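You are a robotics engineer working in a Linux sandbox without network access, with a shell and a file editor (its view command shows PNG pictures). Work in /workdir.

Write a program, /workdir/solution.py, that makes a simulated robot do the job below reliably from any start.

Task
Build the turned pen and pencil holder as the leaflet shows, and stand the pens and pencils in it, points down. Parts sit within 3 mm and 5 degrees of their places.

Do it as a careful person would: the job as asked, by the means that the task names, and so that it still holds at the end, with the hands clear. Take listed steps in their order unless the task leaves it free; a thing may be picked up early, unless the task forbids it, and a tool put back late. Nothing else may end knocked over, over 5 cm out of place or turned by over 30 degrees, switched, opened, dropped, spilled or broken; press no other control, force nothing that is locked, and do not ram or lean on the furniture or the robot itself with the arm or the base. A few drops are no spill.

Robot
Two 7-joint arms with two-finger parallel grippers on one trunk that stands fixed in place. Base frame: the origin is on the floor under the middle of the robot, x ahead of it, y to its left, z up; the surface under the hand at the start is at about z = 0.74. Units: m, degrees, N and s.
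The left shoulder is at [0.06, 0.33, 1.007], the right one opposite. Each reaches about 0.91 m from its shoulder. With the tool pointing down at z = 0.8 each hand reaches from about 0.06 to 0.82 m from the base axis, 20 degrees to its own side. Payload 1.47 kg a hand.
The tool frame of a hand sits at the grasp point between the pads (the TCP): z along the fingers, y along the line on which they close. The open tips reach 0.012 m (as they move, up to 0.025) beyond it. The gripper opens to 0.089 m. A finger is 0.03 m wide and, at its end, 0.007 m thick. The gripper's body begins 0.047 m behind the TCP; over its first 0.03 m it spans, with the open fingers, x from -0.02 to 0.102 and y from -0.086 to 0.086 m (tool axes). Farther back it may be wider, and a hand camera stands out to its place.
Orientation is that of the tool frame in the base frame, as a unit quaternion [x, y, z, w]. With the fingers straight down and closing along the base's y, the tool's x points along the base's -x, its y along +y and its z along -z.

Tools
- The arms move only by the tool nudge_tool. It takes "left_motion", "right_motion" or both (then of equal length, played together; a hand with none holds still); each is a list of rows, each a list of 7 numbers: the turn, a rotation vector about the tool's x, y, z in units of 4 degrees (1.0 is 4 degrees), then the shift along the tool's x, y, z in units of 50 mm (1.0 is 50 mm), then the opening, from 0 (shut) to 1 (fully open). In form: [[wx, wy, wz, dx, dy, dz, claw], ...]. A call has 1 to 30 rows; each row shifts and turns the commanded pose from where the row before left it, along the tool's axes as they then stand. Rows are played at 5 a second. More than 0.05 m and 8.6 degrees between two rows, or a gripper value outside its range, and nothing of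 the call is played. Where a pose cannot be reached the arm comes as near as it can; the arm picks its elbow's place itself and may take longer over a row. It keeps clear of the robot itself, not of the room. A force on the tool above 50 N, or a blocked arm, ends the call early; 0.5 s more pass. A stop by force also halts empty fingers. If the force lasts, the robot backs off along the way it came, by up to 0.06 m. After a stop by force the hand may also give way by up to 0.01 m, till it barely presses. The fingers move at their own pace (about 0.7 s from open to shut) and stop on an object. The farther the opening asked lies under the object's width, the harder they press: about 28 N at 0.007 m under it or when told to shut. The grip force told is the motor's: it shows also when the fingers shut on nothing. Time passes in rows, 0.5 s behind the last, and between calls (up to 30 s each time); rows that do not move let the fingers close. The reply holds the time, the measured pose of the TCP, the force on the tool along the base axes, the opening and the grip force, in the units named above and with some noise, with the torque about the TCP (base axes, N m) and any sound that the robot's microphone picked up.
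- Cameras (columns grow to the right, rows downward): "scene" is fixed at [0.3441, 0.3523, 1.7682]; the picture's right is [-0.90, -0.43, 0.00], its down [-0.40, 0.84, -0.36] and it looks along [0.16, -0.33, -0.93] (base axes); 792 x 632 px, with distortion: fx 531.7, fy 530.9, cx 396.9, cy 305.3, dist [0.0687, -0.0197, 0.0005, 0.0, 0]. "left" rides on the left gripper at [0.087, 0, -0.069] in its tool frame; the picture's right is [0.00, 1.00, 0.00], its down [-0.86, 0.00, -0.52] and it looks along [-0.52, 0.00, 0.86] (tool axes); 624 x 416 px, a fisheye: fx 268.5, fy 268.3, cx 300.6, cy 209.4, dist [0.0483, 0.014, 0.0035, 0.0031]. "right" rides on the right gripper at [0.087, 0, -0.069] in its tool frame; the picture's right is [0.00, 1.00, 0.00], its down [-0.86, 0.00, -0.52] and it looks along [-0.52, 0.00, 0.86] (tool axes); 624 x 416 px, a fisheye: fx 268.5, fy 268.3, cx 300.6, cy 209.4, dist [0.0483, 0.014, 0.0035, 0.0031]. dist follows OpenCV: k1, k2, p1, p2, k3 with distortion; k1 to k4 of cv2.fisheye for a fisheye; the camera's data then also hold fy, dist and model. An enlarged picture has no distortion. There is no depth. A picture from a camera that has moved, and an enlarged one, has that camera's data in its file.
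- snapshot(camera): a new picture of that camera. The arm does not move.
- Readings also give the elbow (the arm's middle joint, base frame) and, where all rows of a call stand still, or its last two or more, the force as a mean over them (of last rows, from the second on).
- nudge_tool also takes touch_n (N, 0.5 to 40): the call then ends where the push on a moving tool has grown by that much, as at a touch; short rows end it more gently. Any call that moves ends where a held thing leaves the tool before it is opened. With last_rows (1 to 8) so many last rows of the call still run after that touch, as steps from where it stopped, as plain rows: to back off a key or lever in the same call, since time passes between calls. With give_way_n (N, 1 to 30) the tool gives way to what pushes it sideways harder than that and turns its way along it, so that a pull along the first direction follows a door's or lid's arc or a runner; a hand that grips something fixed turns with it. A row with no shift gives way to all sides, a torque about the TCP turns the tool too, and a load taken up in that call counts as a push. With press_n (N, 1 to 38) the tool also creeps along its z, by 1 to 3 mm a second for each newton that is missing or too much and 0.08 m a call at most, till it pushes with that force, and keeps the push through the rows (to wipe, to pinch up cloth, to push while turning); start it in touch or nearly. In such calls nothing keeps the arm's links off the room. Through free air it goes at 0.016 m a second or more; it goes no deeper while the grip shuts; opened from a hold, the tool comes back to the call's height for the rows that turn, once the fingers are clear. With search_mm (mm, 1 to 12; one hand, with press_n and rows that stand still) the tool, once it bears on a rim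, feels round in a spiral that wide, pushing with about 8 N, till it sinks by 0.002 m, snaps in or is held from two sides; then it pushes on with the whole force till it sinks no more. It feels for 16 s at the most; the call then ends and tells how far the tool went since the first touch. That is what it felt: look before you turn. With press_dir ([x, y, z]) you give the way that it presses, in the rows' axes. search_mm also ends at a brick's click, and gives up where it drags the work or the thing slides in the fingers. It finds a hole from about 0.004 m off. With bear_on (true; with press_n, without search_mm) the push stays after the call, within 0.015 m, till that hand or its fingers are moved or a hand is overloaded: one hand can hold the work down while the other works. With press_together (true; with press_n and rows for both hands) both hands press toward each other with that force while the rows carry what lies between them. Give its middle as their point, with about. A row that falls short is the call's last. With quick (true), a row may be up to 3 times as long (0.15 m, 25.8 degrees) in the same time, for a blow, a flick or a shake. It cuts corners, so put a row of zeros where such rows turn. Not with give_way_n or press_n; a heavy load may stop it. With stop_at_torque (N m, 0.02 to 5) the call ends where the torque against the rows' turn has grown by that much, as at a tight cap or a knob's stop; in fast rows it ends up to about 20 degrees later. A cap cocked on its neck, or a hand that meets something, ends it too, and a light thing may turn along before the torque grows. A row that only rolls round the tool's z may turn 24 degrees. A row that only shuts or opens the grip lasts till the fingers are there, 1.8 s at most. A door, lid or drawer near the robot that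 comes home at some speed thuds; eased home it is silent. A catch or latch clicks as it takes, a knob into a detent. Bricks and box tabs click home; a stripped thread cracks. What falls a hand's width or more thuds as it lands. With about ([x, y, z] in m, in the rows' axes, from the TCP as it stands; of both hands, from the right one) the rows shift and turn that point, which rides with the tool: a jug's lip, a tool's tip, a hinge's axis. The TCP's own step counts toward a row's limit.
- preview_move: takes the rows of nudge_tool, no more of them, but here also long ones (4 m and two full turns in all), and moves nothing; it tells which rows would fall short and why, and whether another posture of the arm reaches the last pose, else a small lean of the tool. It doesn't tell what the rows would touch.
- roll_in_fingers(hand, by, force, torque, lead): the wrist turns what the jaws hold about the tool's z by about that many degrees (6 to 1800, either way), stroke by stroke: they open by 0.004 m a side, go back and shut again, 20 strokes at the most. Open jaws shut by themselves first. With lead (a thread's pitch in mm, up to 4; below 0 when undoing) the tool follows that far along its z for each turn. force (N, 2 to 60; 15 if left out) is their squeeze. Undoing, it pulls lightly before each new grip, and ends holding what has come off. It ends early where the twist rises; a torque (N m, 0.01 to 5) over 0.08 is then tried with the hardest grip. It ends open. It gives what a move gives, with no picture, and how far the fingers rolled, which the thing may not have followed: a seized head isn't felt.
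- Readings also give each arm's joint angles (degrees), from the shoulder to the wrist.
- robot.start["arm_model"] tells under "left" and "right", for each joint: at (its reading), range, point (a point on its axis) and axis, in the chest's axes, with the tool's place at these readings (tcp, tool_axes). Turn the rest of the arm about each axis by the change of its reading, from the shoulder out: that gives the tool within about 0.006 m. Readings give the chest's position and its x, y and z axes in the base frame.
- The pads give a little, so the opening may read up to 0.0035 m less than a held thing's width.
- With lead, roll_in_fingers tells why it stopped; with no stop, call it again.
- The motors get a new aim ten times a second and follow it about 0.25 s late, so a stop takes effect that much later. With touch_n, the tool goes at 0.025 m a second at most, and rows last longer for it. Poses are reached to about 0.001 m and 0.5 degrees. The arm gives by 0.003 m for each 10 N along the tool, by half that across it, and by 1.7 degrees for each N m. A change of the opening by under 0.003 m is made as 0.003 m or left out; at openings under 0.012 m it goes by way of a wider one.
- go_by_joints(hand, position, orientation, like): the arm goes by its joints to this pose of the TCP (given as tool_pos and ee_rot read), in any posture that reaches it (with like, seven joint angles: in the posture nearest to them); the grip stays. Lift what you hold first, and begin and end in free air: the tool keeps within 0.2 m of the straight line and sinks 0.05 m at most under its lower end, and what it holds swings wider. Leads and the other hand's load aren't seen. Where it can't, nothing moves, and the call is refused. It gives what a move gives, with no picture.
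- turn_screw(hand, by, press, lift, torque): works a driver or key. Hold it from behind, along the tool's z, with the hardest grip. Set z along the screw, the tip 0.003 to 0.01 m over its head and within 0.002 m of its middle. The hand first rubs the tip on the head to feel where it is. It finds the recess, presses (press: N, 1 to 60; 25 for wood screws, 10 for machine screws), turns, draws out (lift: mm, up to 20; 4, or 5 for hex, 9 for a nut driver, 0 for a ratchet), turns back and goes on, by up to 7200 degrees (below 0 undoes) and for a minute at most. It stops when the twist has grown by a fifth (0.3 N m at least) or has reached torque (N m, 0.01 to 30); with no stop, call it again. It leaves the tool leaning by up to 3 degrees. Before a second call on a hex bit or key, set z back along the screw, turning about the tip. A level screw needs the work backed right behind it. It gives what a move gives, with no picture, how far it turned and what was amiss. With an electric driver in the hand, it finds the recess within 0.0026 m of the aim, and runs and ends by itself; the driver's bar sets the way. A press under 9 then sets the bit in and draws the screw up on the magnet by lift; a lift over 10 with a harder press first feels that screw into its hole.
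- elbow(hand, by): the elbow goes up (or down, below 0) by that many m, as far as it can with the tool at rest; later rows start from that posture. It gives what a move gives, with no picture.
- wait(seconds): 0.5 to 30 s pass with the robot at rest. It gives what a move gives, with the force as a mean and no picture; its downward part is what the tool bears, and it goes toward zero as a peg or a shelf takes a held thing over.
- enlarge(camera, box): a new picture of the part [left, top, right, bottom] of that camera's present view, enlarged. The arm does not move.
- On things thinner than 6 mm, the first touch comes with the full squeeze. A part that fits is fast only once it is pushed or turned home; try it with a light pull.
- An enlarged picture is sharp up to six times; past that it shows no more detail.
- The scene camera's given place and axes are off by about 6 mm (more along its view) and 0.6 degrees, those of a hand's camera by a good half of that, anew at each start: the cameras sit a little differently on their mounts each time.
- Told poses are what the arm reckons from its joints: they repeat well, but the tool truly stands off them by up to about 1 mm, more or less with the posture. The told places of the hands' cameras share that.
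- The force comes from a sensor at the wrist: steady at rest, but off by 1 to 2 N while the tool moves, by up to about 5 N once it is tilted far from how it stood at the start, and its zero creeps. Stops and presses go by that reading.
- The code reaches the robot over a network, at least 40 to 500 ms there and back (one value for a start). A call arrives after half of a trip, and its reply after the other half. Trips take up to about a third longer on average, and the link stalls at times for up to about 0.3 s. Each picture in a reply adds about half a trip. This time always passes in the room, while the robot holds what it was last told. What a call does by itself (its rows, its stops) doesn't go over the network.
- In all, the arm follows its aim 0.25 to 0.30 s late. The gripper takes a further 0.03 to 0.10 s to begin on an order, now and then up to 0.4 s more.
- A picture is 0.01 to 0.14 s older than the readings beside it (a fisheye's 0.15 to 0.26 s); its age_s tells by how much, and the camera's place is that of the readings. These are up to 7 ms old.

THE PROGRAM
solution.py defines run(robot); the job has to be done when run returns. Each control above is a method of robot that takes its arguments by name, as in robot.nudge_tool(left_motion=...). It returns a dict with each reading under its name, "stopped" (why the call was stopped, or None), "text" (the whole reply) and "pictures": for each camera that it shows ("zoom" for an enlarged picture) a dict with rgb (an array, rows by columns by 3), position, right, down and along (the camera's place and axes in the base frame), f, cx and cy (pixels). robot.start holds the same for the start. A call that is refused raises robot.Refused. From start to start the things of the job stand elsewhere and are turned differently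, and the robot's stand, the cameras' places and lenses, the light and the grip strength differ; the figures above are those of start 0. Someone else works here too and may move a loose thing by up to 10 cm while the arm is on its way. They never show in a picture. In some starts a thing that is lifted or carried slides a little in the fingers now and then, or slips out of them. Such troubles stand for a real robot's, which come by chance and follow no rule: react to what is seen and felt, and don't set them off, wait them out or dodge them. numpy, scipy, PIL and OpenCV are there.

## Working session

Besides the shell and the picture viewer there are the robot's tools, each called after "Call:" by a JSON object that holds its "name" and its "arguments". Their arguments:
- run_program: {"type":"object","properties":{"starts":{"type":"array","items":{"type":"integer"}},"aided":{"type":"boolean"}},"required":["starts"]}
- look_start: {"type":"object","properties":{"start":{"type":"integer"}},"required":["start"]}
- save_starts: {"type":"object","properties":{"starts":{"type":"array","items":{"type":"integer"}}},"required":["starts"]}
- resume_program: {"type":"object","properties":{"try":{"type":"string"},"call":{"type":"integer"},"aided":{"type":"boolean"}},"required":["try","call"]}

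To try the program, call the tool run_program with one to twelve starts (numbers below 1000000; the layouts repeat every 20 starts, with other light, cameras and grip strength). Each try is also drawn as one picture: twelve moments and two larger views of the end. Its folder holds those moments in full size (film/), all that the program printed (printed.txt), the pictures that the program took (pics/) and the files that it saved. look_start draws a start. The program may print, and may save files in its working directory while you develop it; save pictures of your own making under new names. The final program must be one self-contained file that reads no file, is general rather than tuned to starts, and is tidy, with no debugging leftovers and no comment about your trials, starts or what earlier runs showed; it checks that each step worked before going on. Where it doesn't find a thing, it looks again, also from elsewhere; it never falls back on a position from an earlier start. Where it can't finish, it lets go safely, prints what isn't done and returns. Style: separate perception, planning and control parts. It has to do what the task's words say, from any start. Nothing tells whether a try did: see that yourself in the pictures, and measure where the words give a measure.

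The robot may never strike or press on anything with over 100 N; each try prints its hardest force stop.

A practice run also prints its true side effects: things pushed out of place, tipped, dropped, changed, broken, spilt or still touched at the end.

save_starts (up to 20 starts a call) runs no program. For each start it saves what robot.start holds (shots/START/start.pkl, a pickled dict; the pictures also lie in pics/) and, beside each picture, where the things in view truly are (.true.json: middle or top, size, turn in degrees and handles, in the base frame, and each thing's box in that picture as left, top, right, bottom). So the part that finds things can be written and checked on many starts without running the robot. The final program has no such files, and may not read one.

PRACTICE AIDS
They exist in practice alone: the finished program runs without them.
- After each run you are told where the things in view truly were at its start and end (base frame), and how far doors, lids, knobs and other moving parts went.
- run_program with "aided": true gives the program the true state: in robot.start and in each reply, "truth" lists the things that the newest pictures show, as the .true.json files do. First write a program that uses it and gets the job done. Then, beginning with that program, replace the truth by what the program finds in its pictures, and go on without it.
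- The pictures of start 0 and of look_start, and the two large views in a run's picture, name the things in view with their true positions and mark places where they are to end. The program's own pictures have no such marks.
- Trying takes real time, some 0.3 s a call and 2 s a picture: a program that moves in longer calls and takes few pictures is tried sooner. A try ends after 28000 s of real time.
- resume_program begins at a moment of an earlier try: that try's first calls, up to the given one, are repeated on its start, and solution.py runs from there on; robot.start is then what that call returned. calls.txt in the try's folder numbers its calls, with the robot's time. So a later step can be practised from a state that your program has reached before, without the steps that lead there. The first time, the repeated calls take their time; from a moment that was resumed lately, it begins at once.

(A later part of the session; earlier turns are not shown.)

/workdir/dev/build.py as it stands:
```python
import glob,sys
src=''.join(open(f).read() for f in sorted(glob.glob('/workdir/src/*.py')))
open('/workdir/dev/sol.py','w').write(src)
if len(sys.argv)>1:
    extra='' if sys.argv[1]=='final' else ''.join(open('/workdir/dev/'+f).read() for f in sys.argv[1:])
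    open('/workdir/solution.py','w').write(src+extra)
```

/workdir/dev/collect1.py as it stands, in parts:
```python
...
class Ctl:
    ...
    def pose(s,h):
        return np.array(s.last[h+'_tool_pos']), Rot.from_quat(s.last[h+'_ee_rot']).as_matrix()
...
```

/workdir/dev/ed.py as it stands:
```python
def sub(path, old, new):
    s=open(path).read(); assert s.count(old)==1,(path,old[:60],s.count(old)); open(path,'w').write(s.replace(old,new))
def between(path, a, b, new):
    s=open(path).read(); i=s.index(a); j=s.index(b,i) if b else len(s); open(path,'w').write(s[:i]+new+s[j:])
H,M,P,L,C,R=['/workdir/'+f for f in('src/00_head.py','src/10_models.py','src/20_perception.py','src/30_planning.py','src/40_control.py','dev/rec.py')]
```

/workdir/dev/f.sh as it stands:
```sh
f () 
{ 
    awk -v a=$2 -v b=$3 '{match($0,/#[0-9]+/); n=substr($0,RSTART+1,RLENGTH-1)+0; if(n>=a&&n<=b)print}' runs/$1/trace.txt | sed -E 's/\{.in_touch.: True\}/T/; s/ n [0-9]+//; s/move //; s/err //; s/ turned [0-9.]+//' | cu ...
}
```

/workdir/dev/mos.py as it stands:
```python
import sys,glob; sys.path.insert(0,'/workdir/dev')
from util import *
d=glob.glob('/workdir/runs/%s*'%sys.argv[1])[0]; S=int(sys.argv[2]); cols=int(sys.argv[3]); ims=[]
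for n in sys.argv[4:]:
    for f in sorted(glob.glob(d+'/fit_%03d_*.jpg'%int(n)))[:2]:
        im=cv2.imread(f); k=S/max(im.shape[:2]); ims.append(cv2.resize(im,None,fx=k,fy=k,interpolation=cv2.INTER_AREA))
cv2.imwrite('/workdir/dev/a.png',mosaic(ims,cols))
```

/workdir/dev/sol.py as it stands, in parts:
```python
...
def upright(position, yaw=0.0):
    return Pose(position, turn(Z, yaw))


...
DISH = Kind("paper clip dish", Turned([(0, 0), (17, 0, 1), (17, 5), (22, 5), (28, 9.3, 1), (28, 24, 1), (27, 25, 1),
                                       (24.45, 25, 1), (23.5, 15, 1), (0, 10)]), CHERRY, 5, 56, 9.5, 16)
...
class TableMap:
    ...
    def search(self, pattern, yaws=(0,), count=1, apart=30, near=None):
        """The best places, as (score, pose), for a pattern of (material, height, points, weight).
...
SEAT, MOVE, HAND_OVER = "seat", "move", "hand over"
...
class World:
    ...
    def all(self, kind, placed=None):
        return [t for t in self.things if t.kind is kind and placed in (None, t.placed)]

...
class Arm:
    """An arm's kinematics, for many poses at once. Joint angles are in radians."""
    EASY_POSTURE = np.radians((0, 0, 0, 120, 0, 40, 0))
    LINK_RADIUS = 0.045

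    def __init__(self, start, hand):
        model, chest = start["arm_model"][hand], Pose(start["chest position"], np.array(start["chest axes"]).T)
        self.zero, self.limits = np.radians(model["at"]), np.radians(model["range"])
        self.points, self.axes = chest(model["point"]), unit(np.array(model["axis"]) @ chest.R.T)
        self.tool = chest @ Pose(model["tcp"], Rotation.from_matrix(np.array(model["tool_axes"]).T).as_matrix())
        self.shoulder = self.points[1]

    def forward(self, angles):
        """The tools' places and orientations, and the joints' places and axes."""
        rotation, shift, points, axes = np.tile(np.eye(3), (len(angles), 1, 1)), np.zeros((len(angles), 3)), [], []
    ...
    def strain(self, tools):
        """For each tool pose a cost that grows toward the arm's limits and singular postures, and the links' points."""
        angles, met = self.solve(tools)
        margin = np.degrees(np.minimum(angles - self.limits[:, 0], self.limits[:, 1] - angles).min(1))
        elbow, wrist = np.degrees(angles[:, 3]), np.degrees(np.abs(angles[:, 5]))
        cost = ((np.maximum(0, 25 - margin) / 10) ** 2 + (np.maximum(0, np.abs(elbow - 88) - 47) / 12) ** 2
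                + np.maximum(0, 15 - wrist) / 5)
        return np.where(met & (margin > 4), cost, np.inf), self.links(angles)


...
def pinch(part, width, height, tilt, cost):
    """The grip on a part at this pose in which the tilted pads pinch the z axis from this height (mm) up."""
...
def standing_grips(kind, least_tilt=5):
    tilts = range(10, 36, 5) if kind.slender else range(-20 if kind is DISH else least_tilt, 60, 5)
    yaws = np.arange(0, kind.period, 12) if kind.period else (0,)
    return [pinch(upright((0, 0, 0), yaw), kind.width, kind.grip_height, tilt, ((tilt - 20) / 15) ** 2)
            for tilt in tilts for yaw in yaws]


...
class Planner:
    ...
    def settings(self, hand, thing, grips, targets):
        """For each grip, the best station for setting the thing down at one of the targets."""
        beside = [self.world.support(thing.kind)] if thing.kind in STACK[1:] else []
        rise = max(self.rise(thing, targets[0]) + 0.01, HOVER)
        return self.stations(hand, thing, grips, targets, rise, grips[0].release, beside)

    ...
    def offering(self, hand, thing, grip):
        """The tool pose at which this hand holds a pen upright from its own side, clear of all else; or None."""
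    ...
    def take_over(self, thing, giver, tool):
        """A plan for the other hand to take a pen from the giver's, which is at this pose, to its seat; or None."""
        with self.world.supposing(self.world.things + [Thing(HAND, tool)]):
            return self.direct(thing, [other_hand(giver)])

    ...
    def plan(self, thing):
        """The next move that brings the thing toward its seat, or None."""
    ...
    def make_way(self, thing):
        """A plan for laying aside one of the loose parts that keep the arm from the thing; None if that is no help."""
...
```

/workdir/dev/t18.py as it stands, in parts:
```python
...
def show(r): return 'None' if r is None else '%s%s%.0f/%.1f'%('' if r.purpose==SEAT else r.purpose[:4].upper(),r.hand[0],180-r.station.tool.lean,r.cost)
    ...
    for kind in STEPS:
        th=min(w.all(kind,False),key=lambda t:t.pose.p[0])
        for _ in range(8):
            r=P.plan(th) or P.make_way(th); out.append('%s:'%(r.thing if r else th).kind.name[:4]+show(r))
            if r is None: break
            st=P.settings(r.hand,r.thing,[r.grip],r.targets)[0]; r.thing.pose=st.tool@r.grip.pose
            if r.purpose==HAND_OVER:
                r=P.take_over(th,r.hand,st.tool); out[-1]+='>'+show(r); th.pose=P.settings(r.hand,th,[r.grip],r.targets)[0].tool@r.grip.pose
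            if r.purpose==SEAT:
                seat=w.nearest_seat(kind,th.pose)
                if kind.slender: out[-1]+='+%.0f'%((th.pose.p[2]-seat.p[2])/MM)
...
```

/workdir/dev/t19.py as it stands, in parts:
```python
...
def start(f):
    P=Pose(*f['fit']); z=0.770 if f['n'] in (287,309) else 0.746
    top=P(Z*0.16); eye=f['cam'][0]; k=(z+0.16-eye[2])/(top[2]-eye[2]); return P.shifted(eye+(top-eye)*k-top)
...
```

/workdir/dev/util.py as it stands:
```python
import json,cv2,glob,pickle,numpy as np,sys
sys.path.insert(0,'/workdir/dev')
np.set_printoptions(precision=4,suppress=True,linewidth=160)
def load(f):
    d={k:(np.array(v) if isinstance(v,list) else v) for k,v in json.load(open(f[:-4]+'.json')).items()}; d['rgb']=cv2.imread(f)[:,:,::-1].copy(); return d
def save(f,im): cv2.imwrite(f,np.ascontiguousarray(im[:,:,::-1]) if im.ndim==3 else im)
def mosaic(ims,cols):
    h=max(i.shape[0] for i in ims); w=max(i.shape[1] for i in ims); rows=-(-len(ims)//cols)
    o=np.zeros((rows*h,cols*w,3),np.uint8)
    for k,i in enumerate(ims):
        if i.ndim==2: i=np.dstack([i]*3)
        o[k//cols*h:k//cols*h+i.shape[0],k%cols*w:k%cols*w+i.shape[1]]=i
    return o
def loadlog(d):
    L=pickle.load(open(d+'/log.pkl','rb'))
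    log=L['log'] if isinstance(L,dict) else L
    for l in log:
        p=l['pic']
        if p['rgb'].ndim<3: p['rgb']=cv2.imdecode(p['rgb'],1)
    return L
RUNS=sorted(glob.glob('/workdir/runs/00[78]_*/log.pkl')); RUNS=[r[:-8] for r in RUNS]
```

Call:
{"name": "run_program", "arguments": {"starts": [85,88,84], "aided": true}}

```text
start 85: the program ran to its end; ended at 1326 s after 967 calls; force stops 0; side effects: none; picture: runs/028_start85/film.png
truly, at the start (base frame, m): desk base middle [0.498, -0.093, 0.75], turned -172.0 degrees; cup foot middle [0.506, 0.069, 0.76], turned 82.0 degrees; walnut band middle [0.62, 0.25, 0.748], turned -128.0 degrees; tall maple ring middle [0.677, 0.122, 0.757], turned 179.0 degrees; red band middle [0.689, -0.02, 0.748], turned 96.0 degrees; grooved cup rim middle [0.705, -0.143, 0.751], turned 78.0 degrees; drilled top middle [0.639, -0.269, 0.76], turned -96.0 degrees; paper clip dish middle [0.795, -0.43, 0.752], turned 2.0 degrees; turned pen middle [0.493, -0.365, 0.819], turned 90.0 degrees; green pencil middle [0.532, -0.364, 0.826], turned 90.0 degrees; turned pen middle [0.572, -0.364, 0.819], turned 90.0 degrees; green pencil middle [0.612, -0.363, 0.826], turned 90.0 degrees; turned pen middle [0.652, -0.365, 0.819], turned 90.0 degrees; green pencil middle [0.692, -0.365, 0.826], turned 90.0 degrees; drying block middle [0.593, -0.364, 0.765], turned -90.0 degrees; star knob middle [0.565, -0.565, 0.752], turned 90.0 degrees
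truly, at the end (base frame, m): desk base middle [0.498, -0.093, 0.75], turned -172.0 degrees; cup foot middle [0.536, -0.088, 0.773], turned 65.0 degrees; walnut band middle [0.536, -0.088, 0.797], turned -175.0 degrees; tall maple ring middle [0.536, -0.087, 0.817], turned 151.0 degrees; red band middle [0.536, -0.087, 0.838], turned 83.0 degrees; grooved cup rim middle [0.535, -0.088, 0.852], turned 73.0 degrees; drilled top middle [0.536, -0.088, 0.869], turned -51.0 degrees; paper clip dish middle [0.446, -0.099, 0.767], turned 41.0 degrees; turned pen middle [0.515, -0.091, 0.842], turned 120.0 degrees; green pencil middle [0.522, -0.072, 0.85], turned 124.0 degrees; turned pen middle [0.549, -0.104, 0.842], turned 14.0 degrees; green pencil middle [0.528, -0.107, 0.85], turned 173.0 degrees; turned pen middle [0.544, -0.068, 0.842], turned 119.0 degrees; green pencil middle [0.557, -0.084, 0.85], turned 122.0 degrees; star knob middle [0.565, -0.565, 0.752], turned 90.0 degrees; drying block middle [0.593, -0.364, 0.765], turned -90.0 degrees
Setback: the cup foot isn't where it was expected.
Setback: the cup foot has slipped out of the fingers.
Setback: the walnut band has slipped out of the fingers.
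Setback: the walnut band has slipped out of the fingers.
Setback: the tall maple ring has slipped out of the fingers.
Setback: the grooved cup rim has slipped out of the fingers.
Setback: the paper clip dish has slipped out of the fingers.
Setback: the pen has slipped out of the fingers.
Setback: the pencil has slipped out of the fingers.
The holder is built and the pens and pencils stand in it.

start 88: the program ran to its end; ended at 1209 s after 878 calls; force stops 0; side effects: none; picture: runs/028_start88/film.png
truly, at the start (base frame, m): desk base middle [0.598, -0.142, 0.75], turned -85.0 degrees; cup foot middle [0.446, -0.095, 0.76], turned 171.0 degrees; walnut band middle [0.608, 0.194, 0.748], turned 27.0 degrees; tall maple ring middle [0.489, 0.041, 0.757], turned -84.0 degrees; red band middle [0.406, 0.164, 0.748], turned -81.0 degrees; grooved cup rim middle [0.725, -0.102, 0.751], turned 11.0 degrees; drilled top middle [0.457, -0.275, 0.76], turned 135.0 degrees; paper clip dish middle [0.737, -0.235, 0.752], turned -93.0 degrees; turned pen middle [0.619, -0.417, 0.819], turned 111.0 degrees; green pencil middle [0.655, -0.403, 0.826], turned 111.0 degrees; turned pen middle [0.692, -0.389, 0.819], turned 111.0 degrees; green pencil middle [0.729, -0.373, 0.826], turned 111.0 degrees; turned pen middle [0.767, -0.361, 0.819], turned 111.0 degrees; green pencil middle [0.804, -0.346, 0.826], turned 111.0 degrees; star knob middle [0.515, -0.565, 0.752], turned 90.0 degrees; steel collar middle [0.515, -0.655, 0.745], turned 90.0 degrees
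truly, at the end (base frame, m): desk base middle [0.598, -0.142, 0.75], turned -85.0 degrees; cup foot middle [0.595, -0.104, 0.773], turned -172.0 degrees; walnut band middle [0.595, -0.105, 0.797], turned -2.0 degrees; tall maple ring middle [0.595, -0.105, 0.817], turned -107.0 degrees; red band middle [0.594, -0.104, 0.838], turned -106.0 degrees; grooved cup rim middle [0.594, -0.104, 0.852], turned 44.0 degrees; drilled top middle [0.594, -0.104, 0.869], turned 156.0 degrees; paper clip dish middle [0.602, -0.194, 0.767], turned -4.0 degrees; turned pen middle [0.575, -0.095, 0.842], turned 151.0 degrees; green pencil middle [0.577, -0.117, 0.85], turned 161.0 degrees; turned pen middle [0.612, -0.091, 0.842], turned 128.0 degrees; green pencil middle [0.592, -0.083, 0.85], turned 136.0 degrees; turned pen middle [0.597, -0.125, 0.842], turned 119.0 degrees; green pencil middle [0.614, -0.113, 0.85], turned 126.0 degrees; star knob middle [0.515, -0.565, 0.752], turned 90.0 degrees; steel collar middle [0.515, -0.655, 0.745], turned 90.0 degrees
Setback: the cup foot has slipped out of the fingers.
Setback: the walnut band has slipped out of the fingers.
Setback: the tall maple ring has slipped out of the fingers.
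Setback: the grooved cup rim has slipped out of the fingers.
Setback: the paper clip dish has slipped out of the fingers.
Setback: the pencil has slipped out of the fingers.
The holder is built and the pens and pencils stand in it.

start 84: the program ran to its end; ended at 1342 s after 986 calls; force stops 0; side effects: none; picture: runs/028_start84/film.png
truly, at the start (base frame, m): desk base middle [0.649, -0.137, 0.75], turned -11.0 degrees; cup foot middle [0.383, 0.15, 0.76], turned 114.0 degrees; walnut band middle [0.658, 0.15, 0.748], turned -74.0 degrees; tall maple ring middle [0.508, 0.127, 0.757], turned 159.0 degrees; red band middle [0.589, 0.278, 0.748], turned -104.0 degrees; grooved cup rim middle [0.588, 0.001, 0.751], turned 74.0 degrees; drilled top middle [0.438, -0.056, 0.76], turned 24.0 degrees; paper clip dish middle [0.404, -0.208, 0.752], turned 41.0 degrees; turned pen middle [0.624, -0.294, 0.819], turned 69.0 degrees; green pencil middle [0.661, -0.307, 0.826], turned 69.0 degrees; turned pen middle [0.698, -0.321, 0.819], turned 69.0 degrees; green pencil middle [0.736, -0.334, 0.826], turned 69.0 degrees; turned pen middle [0.773, -0.35, 0.819], turned 69.0 degrees; green pencil middle [0.81, -0.364, 0.826], turned 69.0 degrees; star knob middle [0.515, -0.515, 0.752], turned 90.0 degrees; drying block middle [0.718, -0.329, 0.765], turned -111.0 degrees
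truly, at the end (base frame, m): desk base middle [0.649, -0.137, 0.75], turned -11.0 degrees; cup foot middle [0.612, -0.13, 0.773], turned 16.0 degrees; walnut band middle [0.612, -0.129, 0.797], turned -95.0 degrees; tall maple ring middle [0.611, -0.129, 0.817], turned 120.0 degrees; red band middle [0.611, -0.129, 0.838], turned -115.0 degrees; grooved cup rim middle [0.611, -0.13, 0.852], turned 61.0 degrees; drilled top middle [0.611, -0.13, 0.869], turned -12.0 degrees; paper clip dish middle [0.7, -0.147, 0.767], turned 144.0 degrees; turned pen middle [0.633, -0.134, 0.842], turned 124.0 degrees; green pencil middle [0.59, -0.126, 0.85], turned 121.0 degrees; turned pen middle [0.597, -0.146, 0.842], turned 93.0 degrees; green pencil middle [0.618, -0.15, 0.85], turned 85.0 degrees; turned pen middle [0.605, -0.11, 0.842], turned 96.0 degrees; green pencil middle [0.626, -0.114, 0.85], turned 83.0 degrees; star knob middle [0.515, -0.515, 0.752], turned 90.0 degrees; steel collar middle [0.515, -0.605, 0.745], turned 90.0 degrees
Setback: the cup foot has slipped out of the fingers.
Setback: the walnut band has slipped out of the fingers.
Setback: the drilled top has slipped out of the fingers.
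Setback: the paper clip dish has slipped out of the fingers.
Setback: go_by_joints was refused: it found no way there; nothing moved.
Setback: the pen has slipped out of the fingers.
Setback: the pen has slipped out of the fingers.
Setback: the pen doesn't sit well in the fingers.
Setback: the pencil has slipped out of the fingers.
The holder is built and the pens and pencils stand in it.
```

```bash
cd /workdir; grep -h END runs/028_*/trace.txt; grep -E "SETBACK|REFUSED|STOPPED|NOT OK|DROPPED|STOCK|PLAN" runs/028_start84/trace.txt | cut -c1-170 | sed -n 18,60p
```

```text
END cup  0.4/23 waln 0.8/47 tall 1.0/67 red  1.0/88 groo 0.7/102 dril 0.7/119 y-1 pape 0.1/17 t92/0 g100/1 t92/0 g100/0 t92/1 g100/1
END cup  0.5/23 waln 0.5/47 tall 0.8/67 red  0.8/88 groo 0.7/102 dril 0.5/119 y1 pape 1.3/17 t92/0 g100/1 t92/1 g100/1 t92/0 g100/1
END cup  0.3/23 waln 0.9/47 tall 0.9/67 red  0.7/88 groo 0.7/102 dril 0.7/119 y1 pape 0.6/17 t92/1 g100/0 t92/1 g100/1 t92/1 g100/2
#349 STOCK 4 views, missing [] 41s
#349 PLAN drilled top seat [0.551, -0.057, 0.762] lean 6 cost 0.16 left tilt 21 az -36 t=436
#382 PLAN paper clip dish seat [0.404, -0.208, 0.752] lean 0 cost 4.75 right tilt 5 az 20 t=516
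#409 DROPPED paper clip dish [0.533, -0.169, 0.871]
#410 SETBACK the paper clip dish has slipped out of the fingers
#428 STOCK 4 views, missing [] 4s
#428 PLAN paper clip dish seat [0.521, -0.179, 0.752] lean 0 cost 5.54 right tilt 25 az 60 t=576
#466 SETBACK go_by_joints was refused: it found no way there; nothing moved
  #465 REFUSED go_by_joints was refused: it found no way there; nothing moved
#510 STOCK 4 views, missing [] 5s
#510 PLAN paper clip dish seat [0.522, -0.18, 0.752] lean 0 cost 6.28 right tilt 15 az -10 t=682
#559 PLAN pen seat [0.625, -0.293, 0.818] lean 0 cost 0.01 right tilt 20 az 0 t=750
#580 DROPPED pen [0.626, -0.292, 0.818]
#581 SETBACK the pen has slipped out of the fingers
#596 STOCK 4 views, missing [] 4s
#596 PLAN pen seat [0.624, -0.293, 0.818] lean 0 cost 2.45 right tilt 30 az -20 t=798
#637 PLAN pen seat [0.699, -0.321, 0.818] lean 0 cost 0.01 right tilt 20 az 0 t=858
  #647 STOPPED stopped in row 5 (right hand): the held thing left the tool; the commanded pose is now the measured one
  #647 move r 58.8mm err [-0.14, 0.38, -16.97] 0.16 F [-0.5, 0.4, -0.2] NOT OK 
#647 SETBACK the pen has slipped out of the fingers
#663 STOCK 4 views, missing [] 4s
#663 PLAN pen seat [0.699, -0.321, 0.818] lean 0 cost 2.86 right tilt 35 az -20 t=890
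#677 SETBACK the pen doesn't sit well in the fingers
#704 STOCK 4 views, missing [] 5s
#704 PLAN pen seat [0.699, -0.321, 0.818] lean 0 cost 5.55 right tilt 10 az 0 t=951
#745 PLAN pen seat [0.774, -0.349, 0.818] lean 0 cost 0.23 right tilt 20 az 0 t=1012
#789 PLAN pencil seat [0.662, -0.307, 0.826] lean 0 cost 2.59 right tilt 30 az 10 t=1068
#803 DROPPED pencil [0.609, -0.194, 0.911]
#804 SETBACK the pencil has slipped out of the fingers
#823 STOCK 4 views, missing [] 14s
#823 PLAN pencil seat [0.737, -0.335, 0.826] lean 0 cost 2.07 right tilt 20 az 0 t=1109
#863 PLAN pencil seat [0.812, -0.363, 0.826] lean 0 cost 1.24 right tilt 20 az 0 t=1172
#903 PLAN pencil hand over [0.486, -0.188, 0.744] lean 90 cost 0.9 left tilt 0 az -66 t=1225
  #923 STOPPED stopped in row 5 (left hand): the force on the tool changed by as much as was asked; the commanded pose now li
  #923 move l 5.0mm err [-0.18, -0.06, 3.49] 0.27 F [0.4, -1.7, 1.6] NOT OK {'touch_n': 3}
```

```bash
cd /workdir; . dev/f.sh; f 028_start84 428 500 | cut -c1-200; f 028_start84 663 680 | cut -c1-200; sed -n 452,468p runs/028_start84/calls.txt | cut -c1-250; python3 dev/mos.py 028_start84 420 3 673 674 675 676 677
```

```text
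  #428 recognise paper clip dish q 0.6 moved [-1.22, 0.63, -0.6] lean 0.0 TRUTH d=[-0.7, -0.4, -0.1] tilt 0 
#428 STOCK 4 views, missing [] 4s
#428 PLAN paper clip dish seat [0.521, -0.179, 0.752] lean 0 cost 5.54 right tilt 25 az 60 t=576
  #431 swing l 2 legs 12.2s top 1.100 to [0.42, 0.47, 1.1] [0.2, -0.3, -0.4] 0.15  [-22, -39, -4, 140, 13, 53, -31] off 0.15
  #438 swing r 5 legs 7.6s top 1.039 to [0.521, -0.181, 0.825] [0.55, -0.42, -0.11] 0.26  [15, 9, 0, 137, 48, 23, -88] off 3.56
  #439 refine paper clip dish q 0.61 moved [0.59, 0.51, 0.61] lean 0.0 TRUTH d=[-0.1, 0.1, 0.5] tilt 0 
  #440 r 9.3mm [-0.44, -0.03, -0.02] 0.26 F [-0.6, 0.2, 0.7]  
  #441 r 40.0mm [-0.14, -0.23, -0.22] 0.26 F [-0.8, 0.8, 0.5]  {'touch_n': 6}
  #442 refine paper clip dish q 0.64 moved [-0.13, 0.06, 0.06] lean 0.0 TRUTH d=[-0.3, 0.2, 0.6] tilt 0 
  #444 r 34.4mm [0.06, 0.17, 0.7] 0.21 F [-0.7, 0.5, 0.4]  
  #445 fit_load paper clip dish q 0.66 moved [0.08, 0.06, 0.05] lean 0.26 TRUTH d=[-0.0, 0.5, -0.3] tilt 0 
#466 SETBACK go_by_joints was refused: it found no way there; nothing moved
  #465 REFUSED go_by_joints was refused: it found no way there; nothing moved
  #466 l 0.9mm [0.0, -0.6, 0.5] 0.15 F [0.5, -1.7, 1.1]  
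  #483 swing r 16 legs 19.0s top 0.947 to [0.521, -0.18, 0.826] [-0.14, -0.21, 0.15] 0.15  [8, 9, 8, 137, 47, 22, -87] off 3.89
  #484 r 44.1mm [-0.64, -0.41, 0.15] 0.15 F [-0.7, 0.3, 0.4]  {'touch_n': 4}
  #485 r 2.5mm [-0.83, -0.75, 0.15] 0.15 F [-0.7, 0.2, 0.3]  T
  #486 r 2.6mm [-0.2, -0.06, 0.05] 0.15 F [-0.8, 0.3, 0.1]  T
  #487 r 2.1mm [-0.12, -0.06, -0.05] 0.15 F [-0.7, 0.5, 0.6]  T
  #488 r 1.9mm [0.03, -0.05, 1.85] 0.27 F [-0.6, 1.0, 3.9]  T
  #489 r 4.4mm [0.29, 0.01, 4.25] 0.27 F [-2.2, 0.6, 7.8]  T
  #490 r 0.0mm [-0.6, -0.9, 0.2] 0.18 F [-0.7, 0.2, 0.7]  T
  #492 r 49.8mm [-1.1, -0.5, 0.3] 0.18 F [-0.6, 0.1, 0.3]  
  #493 r 49.8mm [-0.76, -1.0, 0.08] 0.11 F [-0.7, 0.4, 0.5]  
  #498 swing r 4 legs 7.1s top 1.100 to [0.42, -0.47, 1.101] [0.2, -0.2, 0.6] 0.16  [-23, -39, -4, 140, 13, 53, -32] off 0.66
  #663 locate desk base q 0.57 moved [1.18, -2.1, -0.55] lean 0.0 TRUTH d=[-0.3, -0.1, -0.5] tilt 0 dyaw -0.1 
  #663 locate rack q 0.45 moved [5.32, -2.71, 0.0] lean 0.0 TRUTH d=[-0.2, 1.3, 0.0] tilt 0 
#663 STOCK 4 views, missing [] 4s
#663 PLAN pen seat [0.699, -0.321, 0.818] lean 0 cost 2.86 right tilt 35 az -20 t=890
  #666 swing l 2 legs 9.4s top 1.100 to [0.42, 0.47, 1.1] [0.2, -0.3, 0.0] 0.29  [-22, -39, -4, 140, 13, 53, -32] off 0.25
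  #670 swing r 2 legs 3.8s top 1.020 to [0.694, -0.318, 0.948] [0.39, 0.51, -0.02] 0.3  [8, 15, -6, 114, -32, 21, 50] off 0.57
  #671 refine pen q 0.44 moved [1.23, -3.41, -1.09] lean 1.87 TRUTH d=[4.1, -4.5, -0.6] tilt 6 
  #672 r 12.1mm [0.12, -0.33, -0.12] 0.21 F [0.2, 0.1, 0.4]  
  #673 r 39.9mm [-0.08, -0.34, -0.13] 0.21 F [0.1, 0.4, 0.3]  {'touch_n': 6}
  #674 refine pen q 0.4 moved [0.27, 0.54, -1.32] lean 2.48 TRUTH d=[5.5, -4.4, -2.0] tilt 6 
  #676 r 61.4mm [0.12, -0.44, 0.14] 0.21 F [-0.1, 0.2, -0.2]  
  #677 fit_load pen q 0.29 moved [0.09, 0.07, 0.0] lean 2.49 TRUTH d=[6.4, -3.5, -2.4] tilt 4 
#677 SETBACK the pen doesn't sit well in the fingers
  #677 l 0.5mm [0.2, -0.5, 0.1] 0.29 F [-0.1, -2.0, 1.3]  
  #678 r 55.5mm [-0.69, -0.11, 0.22] 0.02 F [0.0, 0.1, 0.2]  {'touch_n': 4}
  #679 r 2.5mm [-0.91, 0.02, 0.02] 0.02 F [0.1, 0.2, 0.2]  T
  #680 r 2.4mm [-0.9, 0.17, -0.08] 0.02 F [0.0, 0.3, 0.2]  T
452 614.4 s go_by_joints
453 615.5 s go_by_joints
454 616.5 s go_by_joints
455 617.6 s go_by_joints
456 618.6 s go_by_joints
457 619.7 s go_by_joints
458 620.8 s go_by_joints
459 621.9 s go_by_joints
460 623.2 s go_by_joints
461 624.3 s go_by_joints
462 625.4 s go_by_joints
463 626.4 s go_by_joints
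464 627.3 s go_by_joints
465 628.4 s go_by_joints
466 630.6 s nudge_tool
467 632.5 s go_by_joints
468 633.5 s go_by_joints
```

View /workdir/dev/a.png

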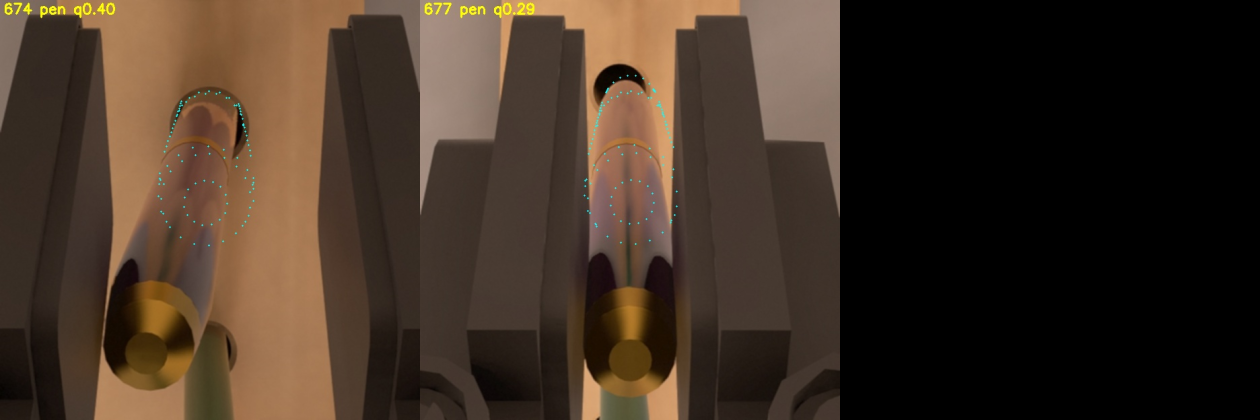

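```bash
cd /workdir; cat > solution.py <<'E'
import numpy as np
def run(robot):
    s=robot.start
    for k in ('right_tool_pos','right_ee_rot','right_joint angles','right_elbow','left_tool_pos','left_joint angles'): print(k,s[k])
E
```

```text
(no output)
```

Call:
{"name": "resume_program", "arguments": {"try": "028_start84", "call": 465}}

```text
start 84: the program ran to its end; ended at 628 s after 0 calls; force stops 0; side effects: ds dish is still touched; picture: runs/029_start84/film.png
truly, at the start (base frame, m): desk base middle [0.649, -0.137, 0.75], turned -11.0 degrees; cup foot middle [0.383, 0.15, 0.76], turned 114.0 degrees; walnut band middle [0.658, 0.15, 0.748], turned -74.0 degrees; tall maple ring middle [0.508, 0.127, 0.757], turned 159.0 degrees; red band middle [0.589, 0.278, 0.748], turned -104.0 degrees; grooved cup rim middle [0.588, 0.001, 0.751], turned 74.0 degrees; drilled top middle [0.438, -0.056, 0.76], turned 24.0 degrees; paper clip dish middle [0.404, -0.208, 0.752], turned 41.0 degrees; turned pen middle [0.624, -0.294, 0.819], turned 69.0 degrees; green pencil middle [0.661, -0.307, 0.826], turned 69.0 degrees; turned pen middle [0.698, -0.321, 0.819], turned 69.0 degrees; green pencil middle [0.736, -0.334, 0.826], turned 69.0 degrees; turned pen middle [0.773, -0.35, 0.819], turned 69.0 degrees; green pencil middle [0.81, -0.364, 0.826], turned 69.0 degrees; star knob middle [0.515, -0.515, 0.752], turned 90.0 degrees; drying block middle [0.718, -0.329, 0.765], turned -111.0 degrees
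truly, at the end (base frame, m): desk base middle [0.649, -0.137, 0.75], turned -11.0 degrees; cup foot middle [0.612, -0.13, 0.773], turned 16.0 degrees; walnut band middle [0.612, -0.129, 0.797], turned -95.0 degrees; tall maple ring middle [0.611, -0.129, 0.817], turned 120.0 degrees; red band middle [0.611, -0.129, 0.838], turned -115.0 degrees; grooved cup rim middle [0.612, -0.129, 0.852], turned 61.0 degrees; drilled top middle [0.612, -0.129, 0.869], turned -11.0 degrees; paper clip dish middle [0.719, -0.204, 0.892], turned 74.0 degrees; turned pen middle [0.624, -0.294, 0.819], turned 69.0 degrees; green pencil middle [0.661, -0.307, 0.826], turned 69.0 degrees; turned pen middle [0.698, -0.321, 0.819], turned 69.0 degrees; green pencil middle [0.736, -0.334, 0.826], turned 69.0 degrees; turned pen middle [0.773, -0.35, 0.819], turned 69.0 degrees; green pencil middle [0.81, -0.364, 0.826], turned 69.0 degrees; drying block middle [0.718, -0.329, 0.765], turned -111.0 degrees; pen holder leaflet middle [0.895, -0.032, 0.873], turned -90.0 degrees
right_tool_pos [0.7192, -0.2048, 0.9153]
right_ee_rot [0.5, 0.84, 0.111, -0.179]
right_joint angles [0.6, 70.5, 12.6, 16.7, 10.9, 102.2, -111.2]
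right_elbow [0.3529, -0.3161, 1.056]
left_tool_pos [0.4202, 0.4693, 1.0997]
left_joint angles [-22.1, -39.3, -4.3, 139.6, 12.6, 53.1, -31.3]
```

```bash
cd /workdir; python3 - <<'E'
import glob,re,numpy as np
rows=[]
for d in sorted(glob.glob('runs/02[2-8]_*/trace.txt')):
    last=''
    for l in open(d):
        if 'PLAN' in l: last=l.strip()
        m=re.search(r'swing (\w) .* to (\[.*?\]) err .*(\[[-\d, ]+\]) off',l)
        if m:
            q=eval(m[3]); rows.append((q[3],d[5:-10],l.split()[0],m[1],m[2],q,last[:90]))
rows.sort()
for r in rows[:14]: print(*r)
A=np.array([r[5] for r in rows]); print(len(A)); print(np.percentile(A,[0,1,5,50,95,99,100],axis=0).round())
import pickle,sys; sys.path.insert(0,'dev')
from sol import *
a=Arm(pickle.load(open('shots/0/start.pkl','rb')),'right')
for j in (10,15,20,23,26,30,35,40,45,50,55,60,70):
    _,_,p,_=a.forward(np.radians([[0,0,0,j,0,40,0]])); print(j,round(np.linalg.norm(p[0,4]-a.shoulder),4),end='; ')
E
```

```text
30 028_start84 #548 r [0.731, -0.203, 0.918] [3, 62, 11, 30, 5, 93, -110] #510 PLAN paper clip dish seat [0.522, -0.18, 0.752] lean 0 cost 6.28 right tilt 15 az -10
39 026_start77 #261 l [0.706, -0.132, 0.841] [32, 67, 6, 39, 0, 54, -15] #254 PLAN drilled top seat [0.707, -0.133, 0.759] lean 0 cost 0.33 left tilt 20 az -49 t=3
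40 028_start85 #415 l [0.704, -0.138, 0.817] [34, 69, 4, 40, -2, 51, -4] #405 PLAN grooved cup rim seat [0.703, -0.138, 0.75] lean 0 cost 0.16 left tilt 20 az -40 
42 022_start58 #258 r [0.902, -0.344, 0.842] [-4, 70, 5, 42, 3, 34, -14] #248 PLAN drilled top seat [0.908, -0.343, 0.758] lean 0 cost 2.26 right tilt 35 az 8 t=32
43 026_start76 #209 l [0.756, -0.072, 0.843] [34, 66, -5, 43, -8, 49, 30] #202 PLAN drilled top seat [0.758, -0.073, 0.76] lean 0 cost 0.46 left tilt 25 az -7 t=236
44 026_start73 #539 l [0.688, -0.118, 0.964] [34, 54, 2, 44, 0, 63, -5] #528 PLAN pencil seat [0.69, -0.12, 0.826] lean 0 cost 1.41 left tilt 20 az -40 t=649
45 022_start59 #50 r [0.726, 0.099, 0.835] [32, 65, 2, 45, -3, 50, 5] #40 PLAN cup foot seat [0.725, 0.098, 0.76] lean 0 cost 0.01 right tilt 20 az 30 t=33
45 023_start67 #464 l [0.426, -0.066, 0.835] [57, 63, -3, 45, -16, 113, -26] #425 PLAN grooved cup rim move [0.665, 0.233, 0.752] lean 180 cost 1.34 left tilt 60 az -4
46 024_start74 #400 r [0.881, -0.086, 0.824] [8, 73, 17, 46, 29, 20, -57] #390 PLAN paper clip dish seat [0.888, -0.079, 0.752] lean 0 cost 7.86 right tilt 50 az 40
46 026_start79 #49 r [0.725, 0.098, 0.833] [33, 65, 1, 46, -2, 50, 4] #39 PLAN cup foot seat [0.724, 0.098, 0.758] lean 0 cost 0.01 right tilt 20 az 30 t=29
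48 024_start74 #940 l [0.747, -0.097, 0.965] [31, 54, 2, 48, -4, 48, 4] #934 PLAN pencil seat [0.75, -0.1, 0.826] lean 0 cost 1.99 left tilt 30 az -30 t=1268
48 028_start85 #887 l [0.655, -0.181, 0.822] [28, 67, 12, 48, 32, 51, -82] #877 PLAN pencil hand over [0.656, -0.16, 0.744] lean 90 cost 5.67 left tilt 40 az -95 t=1
51 022_start60 #450 r [0.821, -0.257, 0.964] [6, 50, -1, 51, 3, 59, -6] #446 PLAN pencil seat [0.822, -0.258, 0.826] lean 0 cost 1.31 right tilt 20 az 10 t=554
51 024_start64 #970 r [0.709, -0.252, 0.822] [2, 58, 3, 51, 7, 82, 2] #960 PLAN pencil move [0.656, -0.248, 0.76] lean 102 cost 19.97 right tilt 15 az -1 t=1638
2052
[[ -50.  -59.  -36.   30.  -73.  -26. -152.]
 [ -22.  -58.   -8.   54.  -18.   15.  -77.]
 [ -22.  -40.   -7.   79.   -9.   21.  -32.]
 [  15.  -10.    0.  131.    1.   45.   -1.]
 [  43.   40.    7.  144.   13.   61.   29.]
 [  53.   56.   12.  150.   83.   85.   61.]
 [  66.   73.  106.  157.  118.  113.  110.]]
10 0.6448; 15 0.6473; 20 0.6487; 23 0.6489; 26 0.6486; 30 0.6476; 35 0.6453; 40 0.6417; 45 0.6369; 50 0.631; 55 0.6238; 60 0.6154; 70 0.5952; 
```

```bash
cd /workdir/dev && python3 - <<'E'
from ed import *
sub(L,'''    LINK_RADIUS = 0.045

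''','''    LINK_RADIUS = 0.045
    LEAST_BEND = 36   # of the elbow; this keeps the arm short of its full stretch

''')
sub(L,'''        self.shoulder = self.points[1]
''','''        self.shoulder = self.points[1]
        self.limits[3, 0] = np.radians(self.LEAST_BEND)
''')
sub(L,'''        cost = ((np.maximum(0, 25 - margin) / 10) ** 2 + (np.maximum(0, np.abs(elbow - 88) - 47) / 12) ** 2
                + np.maximum(0, 15 - wrist) / 5)
''','''        cost = (np.maximum(0, 25 - margin) / 12) ** 2 + (np.maximum(0, elbow - 135) / 12) ** 2
        cost += np.maximum(0, 15 - wrist) / 5
''')
sub(L,'''    tilts = range(10, 36, 5) if kind.slender else range(-20 if kind is DISH else least_tilt, 60, 5)
    yaws = np.arange(0, kind.period, 12) if kind.period else (0,)
    return [pinch(upright((0, 0, 0), yaw), kind.width, kind.grip_height, tilt, ((tilt - 20) / 15) ** 2)
            for tilt in tilts for yaw in yaws]
''','''    """Grips from above. Steep tilts are worse for a pen, since the camera then looks along its axis."""
    tilts = range(10, 36, 5) if kind.slender else range(-20 if kind is DISH else least_tilt, 60, 5)
    best, leeway = (18, 9) if kind.slender else (20, 15)
    yaws = np.arange(0, kind.period, 12) if kind.period else (0,)
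    return [pinch(upright((0, 0, 0), yaw), kind.width, kind.grip_height, tilt, ((tilt - best) / leeway) ** 2)
            for tilt in tilts for yaw in yaws]
''')
E
cd /workdir; python3 dev/build.py rec.py;  export OMP_NUM_THREADS=1 OPENBLAS_NUM_THREADS=1; (python3 dev/t18.py 0 1 2 3 4 5 6 7 8 9 > /tmp/a0 &) ; python3 dev/t18.py 10 11 12 13 14 15 16 17 18 19 > /tmp/a1; sleep 25; cat /tmp/a0 /tmp/a1 | sed 's/pen:/p:/g; s/penc:/c:/g'
```

```text
0 cup :l15/0.1 waln:l20/0.0 tall:l20/0.0 red :l5/3.2 groo:r10/0.5 dril:r20/1.2 pape:r20/0.3 p:r20/0.1+2 p:r20/0.1+2 p:r15/0.3+2 c:r20/1.2+11 c:r20/1.2+11 c:r25/1.8+11 22s
1 cup :l10/0.8 waln:l20/0.1 tall:l15/0.1 red :l5/1.4 groo:l20/0.0 dril:l20/0.6 pape:r15/0.7 p:r20/0.1+2 p:r15/0.1+2 p:r15/0.3+2 c:r20/1.2+11 c:r20/1.2+11 c:r15/1.3+11 24s
2 cup :l20/0.0 waln:l20/0.0 tall:l15/0.1 red :r20/0.7 groo:l20/0.0 dril:r20/0.0 pape:r15/0.7 p:r20/0.1+2 p:r20/0.1+2 p:r20/0.2+2 c:r20/1.2+11 c:r20/1.3+11 c:r20/1.3+11 26s
3 cup :r15/0.1 waln:l20/0.0 tall:r20/0.0 red :l5/2.8 groo:l15/0.1 dril:r5/2.9 pape:r15/1.0 p:r20/0.1+2 p:r20/0.2+2 p:r15/0.2+2 c:r20/1.2+11 c:r20/1.2+11 c:r20/1.2+11 22s
4 cup :r15/0.4 waln:l20/0.1 tall:r20/0.1 red :l15/0.4 groo:l20/0.1 dril:l15/0.6 pape:r5/5.9 p:r20/0.1+2 p:r20/0.1+2 p:r20/0.3+2 c:r20/1.2+11 c:r20/1.4+11 c:r20/1.5+11 24s
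5 cup :r15/0.1 waln:l15/0.1 tall:l20/0.0 red :r20/0.0 groo:r20/0.0 dril:r20/0.2 pape:r15/1.6 p:r15/0.9+2 p:r20/0.3+2 p:r15/0.5+2 c:r15/1.6+11 c:r20/1.4+11 c:r20/1.5+11 20s
10 cup :l10/0.5 waln:l20/0.0 tall:l20/0.0 red :l10/0.5 groo:r20/0.0 dril:r20/0.4 pape:r15/3.0 p:r15/0.3+2 p:r20/0.1+2 p:r15/0.2+2 c:r20/1.2+11 c:r20/1.2+11 c:r15/1.3+11 25s
11 cup :l10/0.5 waln:l15/0.4 tall:l20/0.0 red :r20/4.3 groo:l20/0.0 dril:l15/0.6 pape:r20/0.3 p:r20/0.1+2 p:r20/0.1+2 p:r20/0.3+2 c:r20/1.2+11 c:r20/1.2+11 c:r20/1.2+11 23s
12 cup :r15/1.6 waln:l15/0.1 tall:r20/0.3 red :l5/1.5 groo:l15/0.1 dril:r20/0.2 pape:l5/4.1 p:r15/0.2+2 p:r20/0.4+2 p:r15/0.6+2 c:r20/1.5+11 c:r20/1.7+11 c:r20/1.7+11 28s
13 cup :l15/0.3 waln:l15/0.1 tall:l20/0.0 red :l15/0.1 groo:l20/0.0 dril:r20/0.4 pape:r20/1.6 p:r15/0.1+2 p:r20/0.1+2 p:l20/0.2+2 c:l20/1.2+11 c:r20/1.2+11 c:r20/1.3+11 27sTraceback (most recent call last):
  File "/workdir/dev/t18.py", line 25, in <module>
    st=P.settings(r.hand,r.thing,[r.grip],r.targets)[0]; r.thing.pose=st.tool@r.grip.pose
       ~~~~~~~~~~^^^^^^^^^^^^^^^^^^^^^^^^^^^^^^^^^^^
  File "/workdir/dev/sol.py", line 1272, in settings
    rise = max(self.rise(thing, targets[0]) + 0.01, HOVER)
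                                ~~~~~~~^^^
IndexError: tuple index out of range
```

```bash
cd /workdir; python3 - <<'E'
s=open('dev/t18.py').read()
a=s.index("            st=P.settings(r.hand,r.thing"); b=s.index("            if r.purpose==SEAT:")
s=s[:a]+'''            if r.purpose==HAND_OVER:
                tool=P.offering(r.hand,th,r.grip); th.pose=tool@r.grip.pose; r=P.take_over(th,r.hand,tool); out[-1]+='>'+show(r)
            r.thing.pose=P.settings(r.hand,r.thing,[r.grip],r.targets)[0].tool@r.grip.pose
'''+s[b:]
s=s.replace("th=min(w.all(kind,False),key=lambda t:t.pose.p[0])\n        for _ in range(8):\n            r=P.plan(th) or P.make_way(th); out.append('%s:'%(r.thing if r else th).kind.name[:4]+show(r))","for _ in range(8):\n            loose=sorted(w.all(kind,False),key=lambda t:(not t.stands,t.pose.p[0])); r=next(filter(None,map(P.plan,loose)),None) or P.make_way(loose[0]); th=r.thing if r else loose[0]; out.append('%s:'%th.kind.name[:4]+show(r))")
open('dev/t18.py','w').write(s)
E
export OMP_NUM_THREADS=1 OPENBLAS_NUM_THREADS=1; (python3 dev/t18.py 6 7 8 9 19 > /tmp/a0 2>&1 &) ; python3 dev/t18.py 14 15 16 17 18 > /tmp/a1; sleep 15; cat /tmp/a0 /tmp/a1 | sed 's/pen:/p:/g; s/penc:/c:/g'; grep PLAN runs/025_start66/trace.txt | cut -c1-120 | tail -8;  grep -l "" runs/*_start{14,34,54,74}/trace.txt
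```

```text
6 cup :l10/0.5 waln:l20/0.0 tall:r20/0.2 red :l10/0.4 groo:l20/0.0 dril:l20/0.9 pape:r55/11.9 p:l20/0.7+2 p:r20/0.3+2 p:l25/1.8+2 c:l20/1.8+11 c:l20/1.8+11 c:r30/3.6+11 51s
7 cup :r20/1.4 waln:l15/0.3 tall:l15/0.4 red :l5/2.4 groo:l20/0.0 dril:l20/0.0 pape:r20/1.0 p:r15/0.2+2 p:r20/0.1+2 p:r20/0.3+2 c:r20/1.2+11 c:r20/1.7+11 c:r25/1.8+11 36s
8 cup :l15/0.1 waln:l15/0.1 tall:r15/0.1 red :r15/0.5 groo:r15/0.2 dril:r5/2.2 pape:r20/0.8 p:r20/0.1+2 p:r20/0.1+2 p:r20/0.3+2 c:r20/1.2+11 c:r20/1.2+11 c:r20/1.2+11 19s
9 cup :l15/0.1 waln:l15/0.1 tall:l20/0.0 red :l20/0.0 groo:l10/1.0 dril:r20/0.1 pape:l15/1.5 p:r20/0.0+2 p:r20/0.1+2 p:r15/0.3+2 c:r20/1.2+11 c:r20/1.2+11 c:r20/1.3+11 28s
19 cup :r25/0.4 waln:l10/0.7 tall:l5/3.2 red :l10/0.6 groo:l15/0.5 dril:r20/0.2 pape:l5/5.8 p:l15/0.2+2 p:r15/0.1+2 p:r20/0.2+2 c:r20/1.3+11 c:l20/1.4+11 c:r20/1.4+11 22s
7 cup :r20/1.4 waln:l15/0.3 tall:l15/0.4 red :l5/2.4 groo:l20/0.0 dril:l20/0.0 pape:r20/1.0 p:r15/0.2+2 p:r20/0.1+2 p:r20/0.3+2 c:r20/1.2+11 c:r20/1.7+11 c:r25/1.8+11 31s
8 cup :l15/0.1 waln:l15/0.1 tall:r15/0.1 red :r15/0.5 groo:r15/0.2 dril:r5/2.2 pape:r20/0.8 p:r20/0.1+2 p:r20/0.1+2 p:r20/0.3+2 c:r20/1.2+11 c:r20/1.2+11 c:r20/1.2+11 31s
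9 cup :l15/0.1 waln:l15/0.1 tall:l20/0.0 red :l20/0.0 groo:l10/1.0 dril:r20/0.1 pape:l15/1.5 p:r20/0.0+2 p:r20/0.1+2 p:r15/0.3+2 c:r20/1.2+11 c:r20/1.2+11 c:r20/1.3+11 41s
14 cup :l15/0.1 waln:l20/0.0 tall:r20/0.6 red :r20/5.6 groo:l20/0.0 dril:l20/0.1 p:MOVEr55/7.5 c:MOVEr55/7.7 p:MOVEl55/10.0 pape:r55/13.4 p:l15/0.7+2 p:HANDl0/0.8>r25/2.9+2 p:HANDr0/0.4>l20/0.3+2 c:l20/1.8+11 c:r30/3.0+11 c:HANDr0/0.9>l20/1.6+11 92s
15 cup :r20/0.3 waln:l15/0.1 tall:l20/0.0 red :r20/3.0 groo:l15/0.3 dril:r20/0.3 pape:r20/0.6 p:r15/0.2+2 p:r15/0.2+2 p:r20/0.2+2 c:r20/1.2+11 c:r20/1.2+11 c:r15/1.3+11 25s
16 cup :l10/0.8 waln:l15/0.1 tall:l20/0.0 red :l5/3.2 groo:l20/0.0 dril:r20/0.6 pape:r30/5.4 p:l20/0.7+2 p:r15/0.3+2 p:r20/0.5+2 c:l20/1.9+11 c:r20/1.6+11 c:r20/1.8+11 25s
17 cup :r10/0.8 waln:l10/0.5 tall:l20/0.0 red :l5/3.5 groo:l20/0.0 dril:r15/0.4 pape:l15/2.7 p:r15/0.2+2 p:r15/0.5+2 p:r15/0.5+2 c:r20/1.3+11 c:r15/1.4+11 c:r15/1.6+11 24s
18 cup :r15/0.4 waln:l15/0.1 tall:l15/0.1 red :l5/1.7 groo:l20/0.0 dril:r20/0.3 pape:r20/5.1 p:r15/0.3+2 p:r20/0.1+2 p:r15/0.3+2 c:r20/1.2+11 c:r20/1.2+11 c:r15/1.3+11 24s
#208 PLAN drilled top seat [0.694, -0.061, 0.76] lean 0 cost 0.9 left tilt 20 az 1 t=240
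#248 PLAN paper clip dish seat [0.381, 0.027, 0.753] lean 0 cost 6.52 left tilt 5 az -40 t=291
#281 PLAN pen seat [0.485, -0.18, 0.818] lean 0 cost 0.64 left tilt 20 az -50 t=331
#323 PLAN pen seat [0.565, -0.18, 0.818] lean 0 cost 0.06 right tilt 20 az 20 t=384
#365 PLAN pen seat [0.643, -0.18, 0.818] lean 0 cost 0.68 right tilt 25 az 10 t=437
#405 PLAN pencil seat [0.525, -0.178, 0.826] lean 0 cost 1.74 left tilt 20 az -50 t=487
#449 PLAN pencil seat [0.605, -0.178, 0.826] lean 0 cost 1.54 right tilt 25 az 20 t=547
#490 PLAN pencil seat [0.683, -0.183, 0.826] lean 0 cost 1.73 right tilt 25 az 10 t=602
runs/018_start54/trace.txt
runs/021_start54/trace.txt
runs/024_start74/trace.txtgrep: runs/*_start14/trace.txt: No such file or directory
grep: runs/*_start34/trace.txt: No such file or directory
```

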